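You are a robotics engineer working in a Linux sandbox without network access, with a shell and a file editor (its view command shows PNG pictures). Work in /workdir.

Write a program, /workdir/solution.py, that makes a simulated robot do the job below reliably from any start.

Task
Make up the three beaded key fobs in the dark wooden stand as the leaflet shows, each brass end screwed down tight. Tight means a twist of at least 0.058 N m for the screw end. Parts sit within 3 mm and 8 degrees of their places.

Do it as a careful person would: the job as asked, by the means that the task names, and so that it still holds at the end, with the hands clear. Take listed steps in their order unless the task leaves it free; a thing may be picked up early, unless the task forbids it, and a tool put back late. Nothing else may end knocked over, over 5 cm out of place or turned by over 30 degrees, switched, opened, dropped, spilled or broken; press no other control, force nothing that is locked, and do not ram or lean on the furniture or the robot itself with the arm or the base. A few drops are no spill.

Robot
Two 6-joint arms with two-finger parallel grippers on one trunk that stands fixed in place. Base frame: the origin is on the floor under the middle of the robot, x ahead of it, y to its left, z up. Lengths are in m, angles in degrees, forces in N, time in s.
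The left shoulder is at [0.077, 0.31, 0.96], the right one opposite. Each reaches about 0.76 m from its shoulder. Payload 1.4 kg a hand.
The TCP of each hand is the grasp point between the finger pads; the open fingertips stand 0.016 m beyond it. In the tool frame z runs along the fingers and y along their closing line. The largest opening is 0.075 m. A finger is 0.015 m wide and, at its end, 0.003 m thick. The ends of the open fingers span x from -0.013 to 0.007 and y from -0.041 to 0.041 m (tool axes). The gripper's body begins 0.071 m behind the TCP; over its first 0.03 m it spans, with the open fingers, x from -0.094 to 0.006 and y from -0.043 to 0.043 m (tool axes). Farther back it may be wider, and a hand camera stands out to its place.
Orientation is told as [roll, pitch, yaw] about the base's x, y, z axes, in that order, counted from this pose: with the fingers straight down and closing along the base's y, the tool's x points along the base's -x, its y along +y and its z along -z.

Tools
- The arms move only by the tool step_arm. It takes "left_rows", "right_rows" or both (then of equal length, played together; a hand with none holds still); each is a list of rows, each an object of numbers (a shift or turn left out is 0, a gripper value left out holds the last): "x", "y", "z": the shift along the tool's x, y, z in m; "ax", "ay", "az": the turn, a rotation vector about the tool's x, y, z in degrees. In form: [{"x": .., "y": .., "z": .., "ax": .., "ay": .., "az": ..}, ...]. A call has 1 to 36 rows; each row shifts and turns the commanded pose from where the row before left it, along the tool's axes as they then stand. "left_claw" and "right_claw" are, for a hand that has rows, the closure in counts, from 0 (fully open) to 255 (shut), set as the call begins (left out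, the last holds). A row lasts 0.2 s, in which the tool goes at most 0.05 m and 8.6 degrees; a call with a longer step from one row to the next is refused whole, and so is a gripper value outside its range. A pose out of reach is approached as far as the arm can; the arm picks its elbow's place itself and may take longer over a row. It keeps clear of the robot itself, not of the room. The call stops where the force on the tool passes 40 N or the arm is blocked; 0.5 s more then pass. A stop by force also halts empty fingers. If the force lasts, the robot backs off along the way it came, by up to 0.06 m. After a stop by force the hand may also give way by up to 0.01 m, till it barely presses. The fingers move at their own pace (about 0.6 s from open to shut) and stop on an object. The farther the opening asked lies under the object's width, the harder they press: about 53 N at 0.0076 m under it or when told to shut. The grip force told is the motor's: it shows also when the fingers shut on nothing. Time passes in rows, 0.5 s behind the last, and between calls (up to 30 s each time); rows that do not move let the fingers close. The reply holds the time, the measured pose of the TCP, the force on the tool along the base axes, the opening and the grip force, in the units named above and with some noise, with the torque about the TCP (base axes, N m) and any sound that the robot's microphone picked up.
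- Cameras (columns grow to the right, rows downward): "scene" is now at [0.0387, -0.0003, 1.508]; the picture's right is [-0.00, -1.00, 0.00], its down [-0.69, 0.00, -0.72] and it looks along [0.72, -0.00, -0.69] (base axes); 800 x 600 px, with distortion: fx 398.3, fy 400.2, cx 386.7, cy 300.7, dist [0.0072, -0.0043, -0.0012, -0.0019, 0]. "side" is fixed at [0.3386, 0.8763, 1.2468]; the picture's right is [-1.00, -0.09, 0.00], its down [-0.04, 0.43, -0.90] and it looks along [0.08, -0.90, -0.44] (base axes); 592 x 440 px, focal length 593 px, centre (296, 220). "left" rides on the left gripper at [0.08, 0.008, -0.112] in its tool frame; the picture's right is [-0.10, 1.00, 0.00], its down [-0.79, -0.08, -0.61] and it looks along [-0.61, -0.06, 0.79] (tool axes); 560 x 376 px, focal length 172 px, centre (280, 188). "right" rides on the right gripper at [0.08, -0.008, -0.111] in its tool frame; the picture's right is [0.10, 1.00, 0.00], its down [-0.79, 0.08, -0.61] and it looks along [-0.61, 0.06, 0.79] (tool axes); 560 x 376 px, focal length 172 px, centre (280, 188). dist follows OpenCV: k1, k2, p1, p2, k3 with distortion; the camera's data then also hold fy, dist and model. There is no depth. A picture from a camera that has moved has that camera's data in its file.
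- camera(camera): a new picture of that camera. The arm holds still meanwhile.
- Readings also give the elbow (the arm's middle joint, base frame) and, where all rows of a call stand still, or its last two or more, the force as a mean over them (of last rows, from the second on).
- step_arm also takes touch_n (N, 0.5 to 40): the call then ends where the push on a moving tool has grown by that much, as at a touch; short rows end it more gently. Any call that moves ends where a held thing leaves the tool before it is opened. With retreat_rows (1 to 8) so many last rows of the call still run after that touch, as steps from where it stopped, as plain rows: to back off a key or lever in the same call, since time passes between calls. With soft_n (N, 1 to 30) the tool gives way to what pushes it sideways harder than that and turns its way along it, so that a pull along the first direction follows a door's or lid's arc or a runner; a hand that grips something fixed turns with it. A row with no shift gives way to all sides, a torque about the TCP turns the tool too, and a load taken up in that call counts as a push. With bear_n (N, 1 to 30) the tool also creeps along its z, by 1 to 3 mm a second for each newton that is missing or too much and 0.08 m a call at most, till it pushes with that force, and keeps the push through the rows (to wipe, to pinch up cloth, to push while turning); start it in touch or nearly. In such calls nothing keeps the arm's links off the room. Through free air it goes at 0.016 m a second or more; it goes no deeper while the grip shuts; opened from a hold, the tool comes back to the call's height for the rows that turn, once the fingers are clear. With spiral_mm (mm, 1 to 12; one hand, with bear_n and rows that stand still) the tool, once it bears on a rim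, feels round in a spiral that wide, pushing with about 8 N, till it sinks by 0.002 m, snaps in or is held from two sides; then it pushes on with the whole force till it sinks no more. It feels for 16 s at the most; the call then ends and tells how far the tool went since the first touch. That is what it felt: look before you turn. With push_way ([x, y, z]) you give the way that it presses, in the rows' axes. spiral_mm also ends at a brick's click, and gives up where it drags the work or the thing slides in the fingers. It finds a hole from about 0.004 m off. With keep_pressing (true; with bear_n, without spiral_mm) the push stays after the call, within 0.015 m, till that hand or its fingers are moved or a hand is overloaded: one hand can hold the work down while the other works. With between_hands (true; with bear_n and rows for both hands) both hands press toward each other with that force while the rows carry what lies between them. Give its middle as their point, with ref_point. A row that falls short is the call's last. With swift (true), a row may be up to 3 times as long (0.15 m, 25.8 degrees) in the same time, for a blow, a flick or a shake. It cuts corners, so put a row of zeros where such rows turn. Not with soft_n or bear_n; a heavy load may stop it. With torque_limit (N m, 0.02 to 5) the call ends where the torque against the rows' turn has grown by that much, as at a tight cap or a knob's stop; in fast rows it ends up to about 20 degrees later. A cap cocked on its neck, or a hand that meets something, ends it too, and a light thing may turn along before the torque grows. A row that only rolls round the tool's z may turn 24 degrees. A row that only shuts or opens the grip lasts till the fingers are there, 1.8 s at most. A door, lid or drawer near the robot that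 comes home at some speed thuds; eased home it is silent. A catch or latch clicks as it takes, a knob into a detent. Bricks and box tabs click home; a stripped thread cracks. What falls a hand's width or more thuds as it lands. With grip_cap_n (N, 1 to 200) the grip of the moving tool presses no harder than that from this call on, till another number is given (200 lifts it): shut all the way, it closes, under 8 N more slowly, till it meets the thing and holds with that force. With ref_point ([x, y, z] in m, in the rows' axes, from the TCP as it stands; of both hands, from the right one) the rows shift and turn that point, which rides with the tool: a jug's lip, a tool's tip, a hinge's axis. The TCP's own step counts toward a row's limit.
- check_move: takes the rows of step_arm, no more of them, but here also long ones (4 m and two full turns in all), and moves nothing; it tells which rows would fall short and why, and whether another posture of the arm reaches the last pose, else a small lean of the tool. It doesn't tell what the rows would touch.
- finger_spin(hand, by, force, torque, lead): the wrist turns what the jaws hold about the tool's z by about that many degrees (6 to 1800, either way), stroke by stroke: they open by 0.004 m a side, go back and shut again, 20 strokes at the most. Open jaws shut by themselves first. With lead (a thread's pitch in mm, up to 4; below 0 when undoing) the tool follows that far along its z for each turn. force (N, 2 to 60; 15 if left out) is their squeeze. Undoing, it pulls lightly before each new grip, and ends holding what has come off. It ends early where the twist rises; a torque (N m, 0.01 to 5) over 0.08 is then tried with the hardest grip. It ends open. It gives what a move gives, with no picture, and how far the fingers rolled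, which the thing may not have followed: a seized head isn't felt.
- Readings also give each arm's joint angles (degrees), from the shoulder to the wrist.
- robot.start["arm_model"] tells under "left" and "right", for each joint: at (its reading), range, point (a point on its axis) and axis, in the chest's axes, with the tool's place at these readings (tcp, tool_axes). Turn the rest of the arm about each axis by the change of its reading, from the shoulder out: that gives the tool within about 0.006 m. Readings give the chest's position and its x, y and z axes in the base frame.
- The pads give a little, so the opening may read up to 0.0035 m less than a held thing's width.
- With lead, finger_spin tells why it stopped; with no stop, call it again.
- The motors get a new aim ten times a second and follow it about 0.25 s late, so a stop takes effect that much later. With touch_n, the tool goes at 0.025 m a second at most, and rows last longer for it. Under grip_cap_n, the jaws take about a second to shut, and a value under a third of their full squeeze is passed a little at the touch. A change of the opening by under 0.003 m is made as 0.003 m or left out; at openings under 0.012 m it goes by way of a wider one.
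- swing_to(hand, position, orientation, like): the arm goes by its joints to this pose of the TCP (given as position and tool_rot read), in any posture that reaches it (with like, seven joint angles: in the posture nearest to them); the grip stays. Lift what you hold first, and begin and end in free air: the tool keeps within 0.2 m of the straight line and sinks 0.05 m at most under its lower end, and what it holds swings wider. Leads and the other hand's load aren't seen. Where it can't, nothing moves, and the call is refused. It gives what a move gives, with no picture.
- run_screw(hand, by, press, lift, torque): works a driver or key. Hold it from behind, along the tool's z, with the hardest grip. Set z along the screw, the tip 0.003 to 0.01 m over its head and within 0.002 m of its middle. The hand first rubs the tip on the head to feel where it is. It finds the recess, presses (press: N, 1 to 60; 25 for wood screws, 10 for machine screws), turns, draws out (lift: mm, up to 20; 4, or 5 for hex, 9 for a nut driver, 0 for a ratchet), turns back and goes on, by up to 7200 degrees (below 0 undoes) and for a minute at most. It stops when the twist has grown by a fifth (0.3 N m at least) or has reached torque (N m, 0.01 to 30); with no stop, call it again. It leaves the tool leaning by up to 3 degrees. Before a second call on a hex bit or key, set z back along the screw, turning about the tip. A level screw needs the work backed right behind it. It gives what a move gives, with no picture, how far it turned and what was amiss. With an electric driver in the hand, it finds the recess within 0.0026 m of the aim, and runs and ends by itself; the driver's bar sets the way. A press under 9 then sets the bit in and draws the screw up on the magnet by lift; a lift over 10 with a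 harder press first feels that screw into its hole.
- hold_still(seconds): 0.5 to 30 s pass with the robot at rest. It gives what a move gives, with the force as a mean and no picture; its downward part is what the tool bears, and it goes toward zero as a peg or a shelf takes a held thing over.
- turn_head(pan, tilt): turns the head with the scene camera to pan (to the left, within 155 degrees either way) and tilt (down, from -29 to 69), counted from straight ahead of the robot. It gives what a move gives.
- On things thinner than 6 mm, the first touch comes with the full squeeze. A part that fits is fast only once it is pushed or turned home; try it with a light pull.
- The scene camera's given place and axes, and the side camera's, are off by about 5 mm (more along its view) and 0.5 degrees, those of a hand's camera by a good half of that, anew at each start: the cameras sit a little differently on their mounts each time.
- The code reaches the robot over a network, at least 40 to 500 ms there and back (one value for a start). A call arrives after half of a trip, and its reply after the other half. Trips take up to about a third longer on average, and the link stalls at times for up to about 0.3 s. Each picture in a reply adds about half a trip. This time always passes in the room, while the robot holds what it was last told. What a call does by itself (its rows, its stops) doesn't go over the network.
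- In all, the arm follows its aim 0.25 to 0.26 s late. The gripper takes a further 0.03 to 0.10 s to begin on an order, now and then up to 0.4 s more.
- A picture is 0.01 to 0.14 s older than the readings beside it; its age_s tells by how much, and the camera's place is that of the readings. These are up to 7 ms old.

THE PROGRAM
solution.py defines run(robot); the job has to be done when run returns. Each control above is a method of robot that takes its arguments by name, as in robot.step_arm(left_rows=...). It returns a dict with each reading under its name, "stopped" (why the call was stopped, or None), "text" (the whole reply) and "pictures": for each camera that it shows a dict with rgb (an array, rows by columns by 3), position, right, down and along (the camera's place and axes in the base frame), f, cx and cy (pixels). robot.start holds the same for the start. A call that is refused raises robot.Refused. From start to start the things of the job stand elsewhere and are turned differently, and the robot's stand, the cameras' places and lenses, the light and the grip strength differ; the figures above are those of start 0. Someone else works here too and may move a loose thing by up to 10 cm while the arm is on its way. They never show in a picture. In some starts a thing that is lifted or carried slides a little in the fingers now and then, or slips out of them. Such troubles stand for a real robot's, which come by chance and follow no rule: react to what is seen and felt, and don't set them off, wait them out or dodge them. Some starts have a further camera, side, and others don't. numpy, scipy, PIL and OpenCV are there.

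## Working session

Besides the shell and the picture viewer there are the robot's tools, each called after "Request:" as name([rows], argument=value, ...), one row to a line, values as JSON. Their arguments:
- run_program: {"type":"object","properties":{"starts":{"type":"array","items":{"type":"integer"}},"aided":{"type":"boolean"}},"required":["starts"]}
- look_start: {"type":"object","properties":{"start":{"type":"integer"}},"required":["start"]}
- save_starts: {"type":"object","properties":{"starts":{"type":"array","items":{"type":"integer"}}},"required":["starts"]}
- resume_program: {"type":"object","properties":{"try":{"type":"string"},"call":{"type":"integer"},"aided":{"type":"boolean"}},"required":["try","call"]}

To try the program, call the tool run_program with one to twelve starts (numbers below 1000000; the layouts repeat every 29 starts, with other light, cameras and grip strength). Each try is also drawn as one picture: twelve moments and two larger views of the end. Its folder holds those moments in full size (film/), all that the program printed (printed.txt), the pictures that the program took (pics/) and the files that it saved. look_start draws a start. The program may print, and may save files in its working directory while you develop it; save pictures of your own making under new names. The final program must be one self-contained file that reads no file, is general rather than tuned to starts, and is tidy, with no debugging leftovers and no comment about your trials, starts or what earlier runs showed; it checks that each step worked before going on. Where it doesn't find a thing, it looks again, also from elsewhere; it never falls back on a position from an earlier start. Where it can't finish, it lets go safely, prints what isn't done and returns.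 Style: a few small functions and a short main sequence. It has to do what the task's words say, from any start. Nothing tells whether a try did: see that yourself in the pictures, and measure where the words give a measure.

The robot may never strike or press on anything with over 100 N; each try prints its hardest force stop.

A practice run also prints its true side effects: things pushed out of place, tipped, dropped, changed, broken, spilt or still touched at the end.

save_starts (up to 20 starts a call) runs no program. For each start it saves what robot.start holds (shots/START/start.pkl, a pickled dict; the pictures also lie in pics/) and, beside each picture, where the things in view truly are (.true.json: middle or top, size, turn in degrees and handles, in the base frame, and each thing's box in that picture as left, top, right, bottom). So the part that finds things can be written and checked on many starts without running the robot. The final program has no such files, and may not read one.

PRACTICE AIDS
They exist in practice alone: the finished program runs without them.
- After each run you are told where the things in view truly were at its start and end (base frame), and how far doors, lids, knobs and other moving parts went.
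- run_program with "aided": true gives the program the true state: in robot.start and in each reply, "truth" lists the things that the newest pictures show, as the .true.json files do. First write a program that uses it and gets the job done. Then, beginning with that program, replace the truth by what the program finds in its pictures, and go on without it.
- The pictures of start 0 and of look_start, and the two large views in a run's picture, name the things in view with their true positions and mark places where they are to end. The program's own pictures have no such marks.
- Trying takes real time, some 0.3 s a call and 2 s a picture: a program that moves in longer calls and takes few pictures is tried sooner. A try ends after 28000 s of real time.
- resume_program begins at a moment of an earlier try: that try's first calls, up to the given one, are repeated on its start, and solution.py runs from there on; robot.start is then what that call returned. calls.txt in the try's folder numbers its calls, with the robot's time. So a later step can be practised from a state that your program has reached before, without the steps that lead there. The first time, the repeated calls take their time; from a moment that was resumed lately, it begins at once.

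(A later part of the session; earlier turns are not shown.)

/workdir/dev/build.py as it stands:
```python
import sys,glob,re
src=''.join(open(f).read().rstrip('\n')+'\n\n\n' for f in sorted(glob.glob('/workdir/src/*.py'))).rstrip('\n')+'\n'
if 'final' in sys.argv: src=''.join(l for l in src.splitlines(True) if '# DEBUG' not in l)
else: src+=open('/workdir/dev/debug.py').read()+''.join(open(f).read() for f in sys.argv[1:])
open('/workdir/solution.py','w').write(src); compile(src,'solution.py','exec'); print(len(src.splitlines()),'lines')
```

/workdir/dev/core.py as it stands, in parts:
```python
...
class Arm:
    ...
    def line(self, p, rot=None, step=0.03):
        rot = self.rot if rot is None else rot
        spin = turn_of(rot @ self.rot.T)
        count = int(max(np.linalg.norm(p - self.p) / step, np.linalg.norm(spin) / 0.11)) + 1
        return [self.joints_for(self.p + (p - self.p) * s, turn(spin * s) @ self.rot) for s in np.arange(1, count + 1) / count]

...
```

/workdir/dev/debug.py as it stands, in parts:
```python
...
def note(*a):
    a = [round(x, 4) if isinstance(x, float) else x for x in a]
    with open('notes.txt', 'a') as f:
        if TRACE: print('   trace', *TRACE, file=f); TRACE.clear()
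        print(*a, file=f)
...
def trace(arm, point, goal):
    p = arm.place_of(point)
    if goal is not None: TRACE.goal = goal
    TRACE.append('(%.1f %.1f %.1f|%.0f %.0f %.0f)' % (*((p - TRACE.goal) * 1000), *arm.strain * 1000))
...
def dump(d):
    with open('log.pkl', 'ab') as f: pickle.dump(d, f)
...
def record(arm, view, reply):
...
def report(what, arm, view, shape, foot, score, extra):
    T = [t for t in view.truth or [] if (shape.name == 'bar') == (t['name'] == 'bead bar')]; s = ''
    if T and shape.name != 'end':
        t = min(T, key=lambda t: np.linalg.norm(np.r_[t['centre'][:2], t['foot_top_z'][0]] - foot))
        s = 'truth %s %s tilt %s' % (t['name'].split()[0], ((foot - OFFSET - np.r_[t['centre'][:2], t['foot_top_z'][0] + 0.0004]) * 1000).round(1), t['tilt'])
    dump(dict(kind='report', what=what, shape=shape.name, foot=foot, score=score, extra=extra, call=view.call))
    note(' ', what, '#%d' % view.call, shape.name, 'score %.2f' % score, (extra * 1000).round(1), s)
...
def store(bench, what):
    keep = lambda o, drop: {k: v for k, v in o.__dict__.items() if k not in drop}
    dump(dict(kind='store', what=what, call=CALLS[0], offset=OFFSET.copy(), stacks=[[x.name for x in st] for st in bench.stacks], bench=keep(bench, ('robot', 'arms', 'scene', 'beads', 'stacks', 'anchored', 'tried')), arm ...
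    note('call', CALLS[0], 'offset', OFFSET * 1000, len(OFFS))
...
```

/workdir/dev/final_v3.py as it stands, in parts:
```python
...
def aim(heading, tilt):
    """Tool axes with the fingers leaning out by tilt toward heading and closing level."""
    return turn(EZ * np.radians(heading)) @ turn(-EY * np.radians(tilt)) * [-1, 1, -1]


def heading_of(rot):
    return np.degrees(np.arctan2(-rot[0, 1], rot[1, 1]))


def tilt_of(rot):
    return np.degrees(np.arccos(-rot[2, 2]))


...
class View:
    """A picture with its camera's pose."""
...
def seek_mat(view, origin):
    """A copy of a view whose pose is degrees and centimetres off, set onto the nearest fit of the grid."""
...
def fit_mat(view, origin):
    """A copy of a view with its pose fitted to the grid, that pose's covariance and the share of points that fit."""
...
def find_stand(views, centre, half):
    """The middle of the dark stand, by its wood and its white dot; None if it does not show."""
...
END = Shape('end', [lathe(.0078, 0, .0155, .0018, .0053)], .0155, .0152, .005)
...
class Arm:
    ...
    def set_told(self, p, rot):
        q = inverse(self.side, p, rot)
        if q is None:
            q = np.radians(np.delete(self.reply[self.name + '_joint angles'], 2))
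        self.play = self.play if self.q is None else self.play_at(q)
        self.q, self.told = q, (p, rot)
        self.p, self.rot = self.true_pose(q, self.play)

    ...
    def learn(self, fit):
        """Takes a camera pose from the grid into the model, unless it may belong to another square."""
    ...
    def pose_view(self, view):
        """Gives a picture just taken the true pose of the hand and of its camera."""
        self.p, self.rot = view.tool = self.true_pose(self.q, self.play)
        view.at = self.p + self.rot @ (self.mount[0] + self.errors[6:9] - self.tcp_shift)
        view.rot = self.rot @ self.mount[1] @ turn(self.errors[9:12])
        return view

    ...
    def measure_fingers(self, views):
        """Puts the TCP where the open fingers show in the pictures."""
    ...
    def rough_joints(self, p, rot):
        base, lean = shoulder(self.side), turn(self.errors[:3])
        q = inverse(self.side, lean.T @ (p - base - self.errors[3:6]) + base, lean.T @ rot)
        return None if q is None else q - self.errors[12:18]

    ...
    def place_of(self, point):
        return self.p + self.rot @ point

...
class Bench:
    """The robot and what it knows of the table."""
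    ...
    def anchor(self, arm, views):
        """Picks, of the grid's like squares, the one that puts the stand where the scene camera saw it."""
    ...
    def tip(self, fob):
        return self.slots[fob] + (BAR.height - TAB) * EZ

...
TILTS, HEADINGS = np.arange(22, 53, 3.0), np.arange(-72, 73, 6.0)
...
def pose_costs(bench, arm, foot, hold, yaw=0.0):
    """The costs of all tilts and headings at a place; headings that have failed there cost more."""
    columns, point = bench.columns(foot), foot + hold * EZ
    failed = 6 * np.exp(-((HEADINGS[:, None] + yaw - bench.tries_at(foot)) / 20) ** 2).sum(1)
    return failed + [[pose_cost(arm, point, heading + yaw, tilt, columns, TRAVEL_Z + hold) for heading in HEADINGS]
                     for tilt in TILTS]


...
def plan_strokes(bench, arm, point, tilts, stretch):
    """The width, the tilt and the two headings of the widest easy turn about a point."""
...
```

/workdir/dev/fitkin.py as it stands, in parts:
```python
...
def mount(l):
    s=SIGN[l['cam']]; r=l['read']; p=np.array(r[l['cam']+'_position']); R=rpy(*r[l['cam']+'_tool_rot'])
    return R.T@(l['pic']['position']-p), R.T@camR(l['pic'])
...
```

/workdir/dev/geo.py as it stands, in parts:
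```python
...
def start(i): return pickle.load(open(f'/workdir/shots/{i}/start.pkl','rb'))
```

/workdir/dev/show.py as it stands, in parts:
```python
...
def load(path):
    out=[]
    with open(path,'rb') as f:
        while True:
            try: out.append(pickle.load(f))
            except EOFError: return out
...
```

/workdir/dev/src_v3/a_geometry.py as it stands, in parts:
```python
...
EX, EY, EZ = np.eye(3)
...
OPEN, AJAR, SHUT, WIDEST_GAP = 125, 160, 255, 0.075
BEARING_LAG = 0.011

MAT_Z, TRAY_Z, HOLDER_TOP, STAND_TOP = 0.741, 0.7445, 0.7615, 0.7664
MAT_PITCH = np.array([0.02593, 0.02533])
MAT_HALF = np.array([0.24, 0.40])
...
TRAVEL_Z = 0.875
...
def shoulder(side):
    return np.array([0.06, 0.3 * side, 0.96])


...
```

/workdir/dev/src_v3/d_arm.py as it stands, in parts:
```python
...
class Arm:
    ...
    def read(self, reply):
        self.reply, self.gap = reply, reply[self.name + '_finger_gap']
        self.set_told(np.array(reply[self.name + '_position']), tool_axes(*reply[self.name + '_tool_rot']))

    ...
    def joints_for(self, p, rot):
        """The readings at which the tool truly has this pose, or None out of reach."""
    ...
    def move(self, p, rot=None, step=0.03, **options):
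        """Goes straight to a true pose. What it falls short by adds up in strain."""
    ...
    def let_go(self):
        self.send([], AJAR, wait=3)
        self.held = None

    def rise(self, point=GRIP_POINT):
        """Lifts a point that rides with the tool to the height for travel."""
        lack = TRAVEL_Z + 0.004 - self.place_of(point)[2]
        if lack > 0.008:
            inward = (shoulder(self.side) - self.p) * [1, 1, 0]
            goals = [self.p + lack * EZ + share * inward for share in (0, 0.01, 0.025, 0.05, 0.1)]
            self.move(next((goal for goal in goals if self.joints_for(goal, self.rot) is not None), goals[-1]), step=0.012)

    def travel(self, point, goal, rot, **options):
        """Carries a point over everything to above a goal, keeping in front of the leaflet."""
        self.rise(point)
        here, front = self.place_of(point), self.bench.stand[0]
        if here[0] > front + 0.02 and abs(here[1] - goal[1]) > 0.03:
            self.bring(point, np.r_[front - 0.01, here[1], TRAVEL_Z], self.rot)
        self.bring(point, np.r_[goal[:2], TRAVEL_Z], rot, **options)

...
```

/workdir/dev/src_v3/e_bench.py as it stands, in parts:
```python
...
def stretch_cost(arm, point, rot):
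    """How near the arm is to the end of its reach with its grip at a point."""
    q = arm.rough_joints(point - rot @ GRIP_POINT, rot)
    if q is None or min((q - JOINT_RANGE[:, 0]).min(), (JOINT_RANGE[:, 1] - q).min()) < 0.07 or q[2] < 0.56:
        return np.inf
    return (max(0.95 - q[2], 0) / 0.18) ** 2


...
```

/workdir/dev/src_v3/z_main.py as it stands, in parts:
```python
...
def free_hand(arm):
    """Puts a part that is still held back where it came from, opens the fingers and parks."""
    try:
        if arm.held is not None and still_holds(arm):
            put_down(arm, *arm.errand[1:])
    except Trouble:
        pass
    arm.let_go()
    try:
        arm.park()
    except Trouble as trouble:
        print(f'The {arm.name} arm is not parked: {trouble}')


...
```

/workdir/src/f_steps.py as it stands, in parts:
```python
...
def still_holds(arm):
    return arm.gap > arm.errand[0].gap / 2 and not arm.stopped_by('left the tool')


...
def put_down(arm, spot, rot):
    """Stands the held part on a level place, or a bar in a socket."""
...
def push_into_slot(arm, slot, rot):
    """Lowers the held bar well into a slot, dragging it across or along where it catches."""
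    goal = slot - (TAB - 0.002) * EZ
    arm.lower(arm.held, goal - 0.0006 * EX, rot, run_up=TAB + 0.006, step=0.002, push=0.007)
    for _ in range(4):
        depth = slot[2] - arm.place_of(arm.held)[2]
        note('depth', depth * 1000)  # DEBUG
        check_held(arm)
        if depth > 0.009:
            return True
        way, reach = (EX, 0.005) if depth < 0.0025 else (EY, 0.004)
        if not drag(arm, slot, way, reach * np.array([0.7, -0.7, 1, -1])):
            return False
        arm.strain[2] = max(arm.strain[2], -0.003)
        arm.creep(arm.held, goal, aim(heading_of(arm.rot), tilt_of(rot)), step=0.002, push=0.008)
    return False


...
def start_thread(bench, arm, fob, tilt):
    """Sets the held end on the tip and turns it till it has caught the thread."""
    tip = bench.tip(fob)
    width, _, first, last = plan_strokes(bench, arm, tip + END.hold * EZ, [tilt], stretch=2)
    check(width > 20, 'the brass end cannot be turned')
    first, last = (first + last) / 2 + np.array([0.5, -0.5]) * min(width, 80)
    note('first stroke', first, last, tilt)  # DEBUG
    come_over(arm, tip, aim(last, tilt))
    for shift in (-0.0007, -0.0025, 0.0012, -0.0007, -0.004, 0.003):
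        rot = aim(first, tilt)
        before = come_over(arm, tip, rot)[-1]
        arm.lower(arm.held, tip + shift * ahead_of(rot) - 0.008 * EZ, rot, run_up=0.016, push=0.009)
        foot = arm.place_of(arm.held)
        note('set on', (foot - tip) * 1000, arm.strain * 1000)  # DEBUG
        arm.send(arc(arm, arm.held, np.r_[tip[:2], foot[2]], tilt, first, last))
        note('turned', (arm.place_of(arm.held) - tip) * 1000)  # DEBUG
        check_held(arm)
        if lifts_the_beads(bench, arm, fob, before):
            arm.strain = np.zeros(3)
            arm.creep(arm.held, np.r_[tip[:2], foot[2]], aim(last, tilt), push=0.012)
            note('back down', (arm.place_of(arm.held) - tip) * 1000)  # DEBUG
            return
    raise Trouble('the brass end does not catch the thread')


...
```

```bash
cd /workdir && export OMP_NUM_THREADS=1; cat > /tmp/rp.py <<'E'
import json,glob,os,numpy as np,importlib.util,sys,pickle,cv2
spec=importlib.util.spec_from_file_location('s','/workdir/dev/final_v3.py'); s=importlib.util.module_from_spec(spec); spec.loader.exec_module(s)
np.set_printoptions(precision=1,suppress=True,linewidth=200)
d='/workdir/runs/047_start145/pics/'
def pic(n):
    j=json.load(open(d+n+'.json')); j['rgb']=cv2.imread(d+n+'.png')[...,::-1].copy(); return j
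class R: start=pickle.load(open('/workdir/shots/145/start.pkl','rb'))
b=s.Bench(R); arm=b.arms[0]
names=sorted((os.path.basename(f)[:-4] for f in glob.glob(d+'*.png')),key=lambda n:int(n.split('_')[0]))
b.stand=s.find_stand([s.View(pic([n for n in names if 'scene' in n][1]))],(0.58,-0.05),(0.2,0.25)); print(b.stand*1000)
rights=[n for i,n in enumerate(names) if 'right' in n and not n.startswith('000') and not (i+1<len(names) and 'right' in names[i+1] and int(names[i+1].split('_')[0])==int(n.split('_')[0])+1)]
firstleft=int([n for n in names if 'left' in n][1].split('_')[0]); views=[]; done=False
for n in rights:
    k=int(n.split('_')[0])
    if k>firstleft and not done:
        arm.measure_fingers(views); b.anchor(arm,views); done=True
    if k>1104: break
    view=s.View(pic(n)); rot=view.rot@arm.mount[1].T; arm.set_told(view.at-rot@arm.mount[0],rot)
    p0,r0=arm.p.copy(),arm.rot.copy(); ns=len(arm.sights)
    fit=s.fit_mat(arm.pose_view(view),b.origin)
    if len(arm.sights)<6: fit=max(fit,s.fit_mat(s.seek_mat(view,b.origin),b.origin),key=lambda f:f.share)
    arm.learn(fit); arm.pose_view(view); views.append(view)
    if k>1000: print(n,'share %.2f'%fit.share,len(arm.sights)-ns,'told',arm.told[0]*1000,round(s.tilt_of(arm.told[1]),1),'grip before',(p0+r0@s.GRIP_POINT)*1000,round(s.tilt_of(r0),1),'after',arm.place_of(s.GRIP_POINT)*1000,round(s.tilt_of(arm.rot),1),round(s.heading_of(arm.rot),1),'q',np.degrees(arm.q),flush=True)
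print('errors',np.degrees(arm.errors[:3]),arm.errors[3:6]*1000,np.degrees(arm.errors[12:18]))
pickle.dump({k:v for k,v in arm.__dict__.items() if k not in('bench','robot','reply')},open('/tmp/arm145.pkl','wb'))
E
time python3 /tmp/rp.py
```

```text
[603.  13.]
1026_right share 0.84 1 told [443.5  -1.3 882.3] 45.9 grip before [457.3  -9.3 848.9] 40.4 after [457.8  -9.7 848.9] 40.3 36.2 q [ 38.   23.  109.6   1.5  91.1   3. ]
1029_right share 0.84 1 told [440.3  -2.5 840.2] 45.7 grip before [454.7 -11.4 807. ] 40.1 after [454.7 -11.4 807.4] 40.1 36.2 q [ 38.1  27.6 113.9  -7.1  91.1   3.2]
1040_right share 0.80 1 told [441.9  -1.4 799.5] 46.0 grip before [456.5 -10.7 766.7] 40.3 after [456.1  -9.9 766.9] 40.4 35.7 q [ 38.2  33.8 115.8 -15.6  91.5   3.7]
1045_right share 0.74 1 told [589.7  21.2 893.2] 43.1 grip before [601.5   9.6 859.8] 38.7 after [596.8   7.5 858.7] 38.7 -5.7 q [ 35.7  64.4  32.4  47.3 115.6  35.9]
1050_right share 0.79 1 told [600.3  27.5 899.8] 45.5 grip before [608.6  14.6 864.3] 41.0 after [607.3  13.7 864.1] 41.0 -6.0 q [ 35.7  65.6  29.9  45.6 115.8  36.1]
1062_right share 0.84 1 told [490.9 -34.8 882.9] 45.8 grip before [502.4 -40.  849.4] 40.2 after [503.5 -41.3 849.1] 40.1 30.2 q [ 31.6  26.8 103.7   3.7  90.8   2.8]
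1064_right share 0.85 1 told [480.9 -50.1 840. ] 45.8 grip before [493.5 -56.6 806.7] 40.2 after [492.7 -55.3 806.9] 40.2 30.2 q [ 30.7  28.7 112.2  -6.7  90.6   2. ]
1073_right share 0.87 1 told [439.9  47.7 883.9] 46.3 grip before [454.2  39.3 849.2] 40.5 after [454.2  39.2 849. ] 40.5 41.9 q [ 42.3  28.3 101.5   4.   89.9   2.1]
1076_right share 0.79 1 told [435.2  47.7 841.9] 45.8 grip before [449.5  38.5 807.3] 40.0 after [449.7  38.3 807.4] 40.0 42.2 q [ 42.8  32.4 105.6  -3.8  90.3   2. ]
1087_right share 0.77 1 told [433.9  50.3 799.8] 45.8 grip before [448.5  40.2 765.4] 39.9 after [448.7  40.6 765.2] 40.0 42.1 q [ 43.1  38.2 107.5 -11.5  90.6   2.6]
1092_right share 0.85 1 told [588.   18.8 882.9] 41.9 grip before [596.    6.1 848.7] 37.5 after [593.2   5.2 847.3] 37.5 -6.1 q [ 35.7  65.9  31.2  48.5 115.7  36.3]
1095_right share 0.79 0 told [601.4  29.7 899.3] 45.7 grip before [609.1  16.4 862.1] 41.0 after [609.1  16.4 862.1] 41.0 -6.3 q [ 35.9  67.2  27.1  46.8 116.1  36.2]
1101_right share 0.83 1 told [435.   51.8 846. ] 46.2 grip before [449.5  42.8 810.9] 40.4 after [449.2  43.  810.6] 40.3 41.9 q [ 43.2  32.2 105.   -3.4  90.7   2.7]
1103_right share 0.78 1 told [434.5  49.3 824.1] 46.2 grip before [448.   41.2 788.9] 40.3 after [447.4  41.3 788.9] 40.2 42.1 q [ 43.   34.7 107.   -7.8  90.5   2.5]
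errors [ 0.1 -1.1  0. ] [22.9  3.  -4.7] [ 0.   1.   0.5  5.3 -0.4 -1.4]
real	0m10.150s
user	0m10.945s
sys	0m0.864s
```

```bash
cd /workdir && python3 - <<'E'
import glob,re,collections
R=[]
for f in sorted(glob.glob('runs/0[34]*/notes.txt')):
    cur=None
    for l in open(f):
        if l.startswith('first stroke'):
            v=[float(x) for x in l.split()[2:5]]; cur=[f[5:17],v[0]-v[1],v[2],0,0]; R.append(cur)
        elif cur and l.startswith('set on'): cur[3]+=1
        elif cur and l.startswith('back down'): cur[4]=1; cur=None
by=collections.defaultdict(list)
for r in R: by[int(r[1]//6*6)].append(r[3] if r[4] else -r[3])
for k in sorted(by): print(k,len(by[k]),collections.Counter(by[k]))
E
cat > /tmp/w.py <<'E'
import numpy as np,importlib.util,pickle
spec=importlib.util.spec_from_file_location('s','/workdir/dev/final_v3.py'); s=importlib.util.module_from_spec(spec); spec.loader.exec_module(s)
class R: start=pickle.load(open('/workdir/shots/145/start.pkl','rb'))
b=s.Bench(R); arm=b.arms[0]; arm.__dict__.update(pickle.load(open('/tmp/arm145.pkl','rb')))
for st in ((0.6,0.01),(0.65,-0.14),(0.65,-0.09),(0.65,-0.04),(0.6,-0.04),(0.55,0.01)):
    b.stand=np.array(st); b.slots=[np.r_[b.stand+(0,y),s.STAND_TOP] for y in s.SLOT_Y]; b.holder=(b.stand-(0.13,0),0); b.sockets=[]; b.stacks=[[s.BAR]]*3
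    for fob in range(3):
        out=[]
        for a in b.arms:
            c=s.pose_costs(b,a,b.tip(fob),s.END.hold); out.append((c.min(),a,s.TILTS[np.unravel_index(c.argmin(),c.shape)[0]]))
        c,a,t=min(out,key=lambda o:o[0]); pt=b.tip(fob)+s.END.hold*s.EZ; line=[]
        for sx in (2,1,0.5,0):
            w,_,f,l=s.plan_strokes(b,a,pt,[t],sx); f,l=(f+l)/2+np.array([.5,-.5])*min(w,80)
            qs=[a.rough_joints(np.r_[pt[:2],0.884]-s.aim(h,t)@s.GRIP_POINT,s.aim(h,t)) for h in (f,l)]
            line.append('%d:(%s)'%(w,','.join('-' if q is None else '%.0f'%np.degrees(q[2]) for q in qs)))
        print(st,fob,a.name,'%.1f'%c,t,*line)
E
OMP_NUM_THREADS=1 python3 /tmp/w.py
```

```text
48 2 Counter({1: 2})
54 2 Counter({1: 2})
60 6 Counter({1: 5, 3: 1})
66 7 Counter({1: 6, 2: 1})
72 13 Counter({1: 13})
78 60 Counter({1: 60})
(0.6, 0.01) 0 left 0.0 34.0 78:(29,32) 75:(34,32) 69:(38,36) 45:(47,47)
(0.6, 0.01) 1 right 0.2 40.0 75:(38,29) 72:(38,35) 69:(38,40) 51:(47,48)
(0.6, 0.01) 2 right 0.0 34.0 90:(46,38) 87:(44,40) 84:(43,42) 72:(46,46)
(0.65, -0.14) 0 right 0.4 40.0 63:(30,31) 57:(35,35) 51:(38,39) 27:(47,47)
(0.65, -0.14) 1 right 0.1 37.0 81:(29,33) 78:(34,32) 72:(39,37) 54:(47,46)
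(0.65, -0.14) 2 right 0.0 34.0 87:(38,36) 84:(36,38) 78:(37,39) 60:(46,47)
(0.65, -0.09) 0 right 0.6 46.0 66:(31,33) 60:(36,38) 54:(40,42) 36:(48,49)
(0.65, -0.09) 1 right 0.2 40.0 75:(32,30) 69:(37,35) 66:(37,40) 48:(47,48)
(0.65, -0.09) 2 right 0.1 37.0 87:(38,39) 84:(40,37) 81:(38,39) 63:(47,48)
(0.65, -0.04) 0 left 0.9 49.0 66:(31,32) 60:(37,37) 54:(41,42) 36:(49,50)
(0.65, -0.04) 1 right 0.4 43.0 66:(31,29) 60:(36,35) 54:(40,39) 33:(47,48)
(0.65, -0.04) 2 right 0.1 37.0 72:(29,30) 66:(34,35) 60:(38,38) 36:(47,47)
(0.6, -0.04) 0 left 0.2 40.0 81:(29,32) 75:(35,37) 69:(39,41) 54:(49,47)
(0.6, -0.04) 1 right 0.0 34.0 81:(33,30) 78:(32,34) 72:(37,38) 51:(47,46)
(0.6, -0.04) 2 right 0.0 31.0 93:(48,48) 93:(48,48) 93:(48,48) 81:(48,48)
(0.55, 0.01) 0 left 0.0 31.0 90:(56,59) 90:(56,59) 90:(56,59) 90:(56,59)
(0.55, 0.01) 1 left 0.0 34.0 81:(35,47) 81:(35,47) 78:(39,47) 69:(48,47)
(0.55, 0.01) 2 right 0.0 31.0 87:(65,61) 87:(65,61) 87:(65,61) 87:(65,61)
```

```bash
cd /workdir && python3 - <<'E'
def sub(p,a,b):
    s=open(p).read(); assert s.count(a)==1,(p,a); open(p,'w').write(s.replace(a,b))
sub('src/a_geometry.py',"BEARING_LAG = 0.011\n","BEARING_LAG = 0.011\n# With the elbow straighter than this (rad), the arm follows badly and its force reading is not to be trusted.\nLEAST_BEND = 0.56\n")
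sub('src/e_bench.py',"or q[2] < 0.56:","or q[2] < LEAST_BEND:")
sub('src/d_arm.py','''        """Lifts a point that rides with the tool to the height for travel."""
        lack = TRAVEL_Z + 0.004 - self.place_of(point)[2]
        if lack > 0.008:
            inward = (shoulder(self.side) - self.p) * [1, 1, 0]
            goals = [self.p + lack * EZ + share * inward for share in (0, 0.01, 0.025, 0.05, 0.1)]
            self.move(next((goal for goal in goals if self.joints_for(goal, self.rot) is not None), goals[-1]), step=0.012)
''','''        """Lifts a point that rides with the tool to the height for travel, drawing in where the arm would be stretched."""
        lack = TRAVEL_Z + 0.004 - self.place_of(point)[2]
        if lack > 0.008:
            inward = (shoulder(self.side) - self.p) * [1, 1, 0]
            for share in (0, 0.01, 0.025, 0.05, 0.1):
                goal = self.p + lack * EZ + share * inward
                q = self.joints_for(goal, self.rot)
                if q is not None and q[2] > LEAST_BEND:
                    break
            note('rise', share, -1 if q is None else np.degrees(q[2]))  # DEBUG
            self.move(goal, step=0.012)
''')
sub('src/f_steps.py',"[tilt], stretch=2)","[tilt], stretch=0.5)")
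sub('src/z_main.py','''    try:
        if arm.held is not None and still_holds(arm):
            put_down(arm, *arm.errand[1:])
    except Trouble:
        pass
    arm.let_go()
''','''    for _ in range(4):
        try:
            if arm.held is not None and still_holds(arm):
                put_down(arm, *arm.errand[1:])
        except Trouble as trouble:
            print(f'putting the {arm.errand[0].name} back: {trouble}')
    arm.let_go()
''')
E
python3 dev/build.py final; diff dev/final_v3.py solution.py; awk 'length>130' solution.py | wc -l; python3 - <<'E'
import glob,json,re
L={}
for f in glob.glob('/workdir/runs/0*/notes.txt'):
    n=int(f.split('start')[1].split('/')[0])
    m=re.search(r'stand[^\n]*',open(f).read())
import os
for f in sorted(glob.glob('/workdir/shots/*/pics/000_scene.true.json'))[:1]:
    print(open(f).read()[:300])
E
ls shots | tr '\n' ' '
```

```text
1316 lines
23a24,25
> # With the elbow straighter than this (rad), the arm follows badly and its force reading is not to be trusted.
> LEAST_BEND = 0.56
645c647
<         """Lifts a point that rides with the tool to the height for travel."""
---
>         """Lifts a point that rides with the tool to the height for travel, drawing in where the arm would be stretched."""
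649,650c651,656
<             goals = [self.p + lack * EZ + share * inward for share in (0, 0.01, 0.025, 0.05, 0.1)]
<             self.move(next((goal for goal in goals if self.joints_for(goal, self.rot) is not None), goals[-1]), step=0.012)
---
>             for share in (0, 0.01, 0.025, 0.05, 0.1):
>                 goal = self.p + lack * EZ + share * inward
>                 q = self.joints_for(goal, self.rot)
>                 if q is not None and q[2] > LEAST_BEND:
>                     break
>             self.move(goal, step=0.012)
803c809
<     if q is None or min((q - JOINT_RANGE[:, 0]).min(), (JOINT_RANGE[:, 1] - q).min()) < 0.07 or q[2] < 0.56:
---
>     if q is None or min((q - JOINT_RANGE[:, 0]).min(), (JOINT_RANGE[:, 1] - q).min()) < 0.07 or q[2] < LEAST_BEND:
1174c1180
<     width, _, first, last = plan_strokes(bench, arm, tip + END.hold * EZ, [tilt], stretch=2)
---
>     width, _, first, last = plan_strokes(bench, arm, tip + END.hold * EZ, [tilt], stretch=0.5)
1264,1268c1270,1275
<     try:
<         if arm.held is not None and still_holds(arm):
<             put_down(arm, *arm.errand[1:])
<     except Trouble:
<         pass
---
>     for _ in range(4):
>         try:
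>             if arm.held is not None and still_holds(arm):
>                 put_down(arm, *arm.errand[1:])
>         except Trouble as trouble:
>             print(f'putting the {arm.errand[0].name} back: {trouble}')
0
{"time_s": 0.0, "things": [{"name": "bead bar", "centre": [0.472, 0.06, 0.789], "size": [0.014, 0.013, 0.09], "yaw": -85.0, "tilt": 0, "foot_top_z": [0.744, 0.834], "box": [353, 393, 360, 416]}, {"name": "bead bar", "centre": [0.476, 0.01, 0.789], "size": [0.014, 0.013, 0.09], "yaw": -85.0, "tilt": 
0 1 10 11 12 13 14 145 15 16 17 18 19 2 3 4 5 6 7 8 9 
```

```bash
cd /workdir && export OMP_NUM_THREADS=1; cat > /tmp/l.py <<'E'
import json,glob,os,numpy as np,importlib.util,cv2
spec=importlib.util.spec_from_file_location('s','/workdir/dev/final_v3.py'); s=importlib.util.module_from_spec(spec); spec.loader.exec_module(s)
out={}
for d in glob.glob('runs/039_*')+glob.glob('runs/040_*')+glob.glob('runs/047_*'):
    k=int(d.split('start')[1])%29
    if k in out: continue
    n=sorted(glob.glob(d+'/pics/*_scene.png'),key=lambda f:int(os.path.basename(f).split('_')[0]))[1]
    j=json.load(open(n[:-4]+'.json')); j['rgb']=cv2.imread(n)[...,::-1].copy()
    out[k]=s.find_stand([s.View(j)],(0.58,-0.05),(0.2,0.25))
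print(' '.join('%d:(%.2f,%.2f)'%(k,*out[k]) for k in sorted(out)))
E
python3 /tmp/l.py
```

```text
0:(0.59,0.02) 1:(0.64,-0.14) 2:(0.60,-0.08) 3:(0.60,0.01) 4:(0.60,-0.04) 5:(0.55,0.01) 6:(0.59,-0.04) 7:(0.56,-0.14) 8:(0.49,-0.05) 9:(0.54,-0.08) 10:(0.50,-0.09) 11:(0.65,0.02) 12:(0.49,-0.09) 13:(0.60,0.02) 14:(0.60,0.00) 15:(0.51,-0.04) 16:(0.55,-0.09) 17:(0.54,0.01) 18:(0.61,-0.09) 19:(0.54,-0.04) 20:(0.49,0.01) 21:(0.50,-0.04) 22:(0.53,0.00) 23:(0.61,-0.05) 24:(0.54,-0.05) 25:(0.61,-0.05) 26:(0.60,-0.10) 27:(0.55,-0.04) 28:(0.55,-0.09)
```

```bash
cd /workdir && python3 dev/build.py final && cp solution.py dev/final_v4.py && rm -rf dev/src_v4 && cp -r src dev/src_v4; grep -c "DEBUG\|note(\|trace(\|report(\|record(\|store(\|open(\|truth" solution.py
```

```text
1316 lines
0
```

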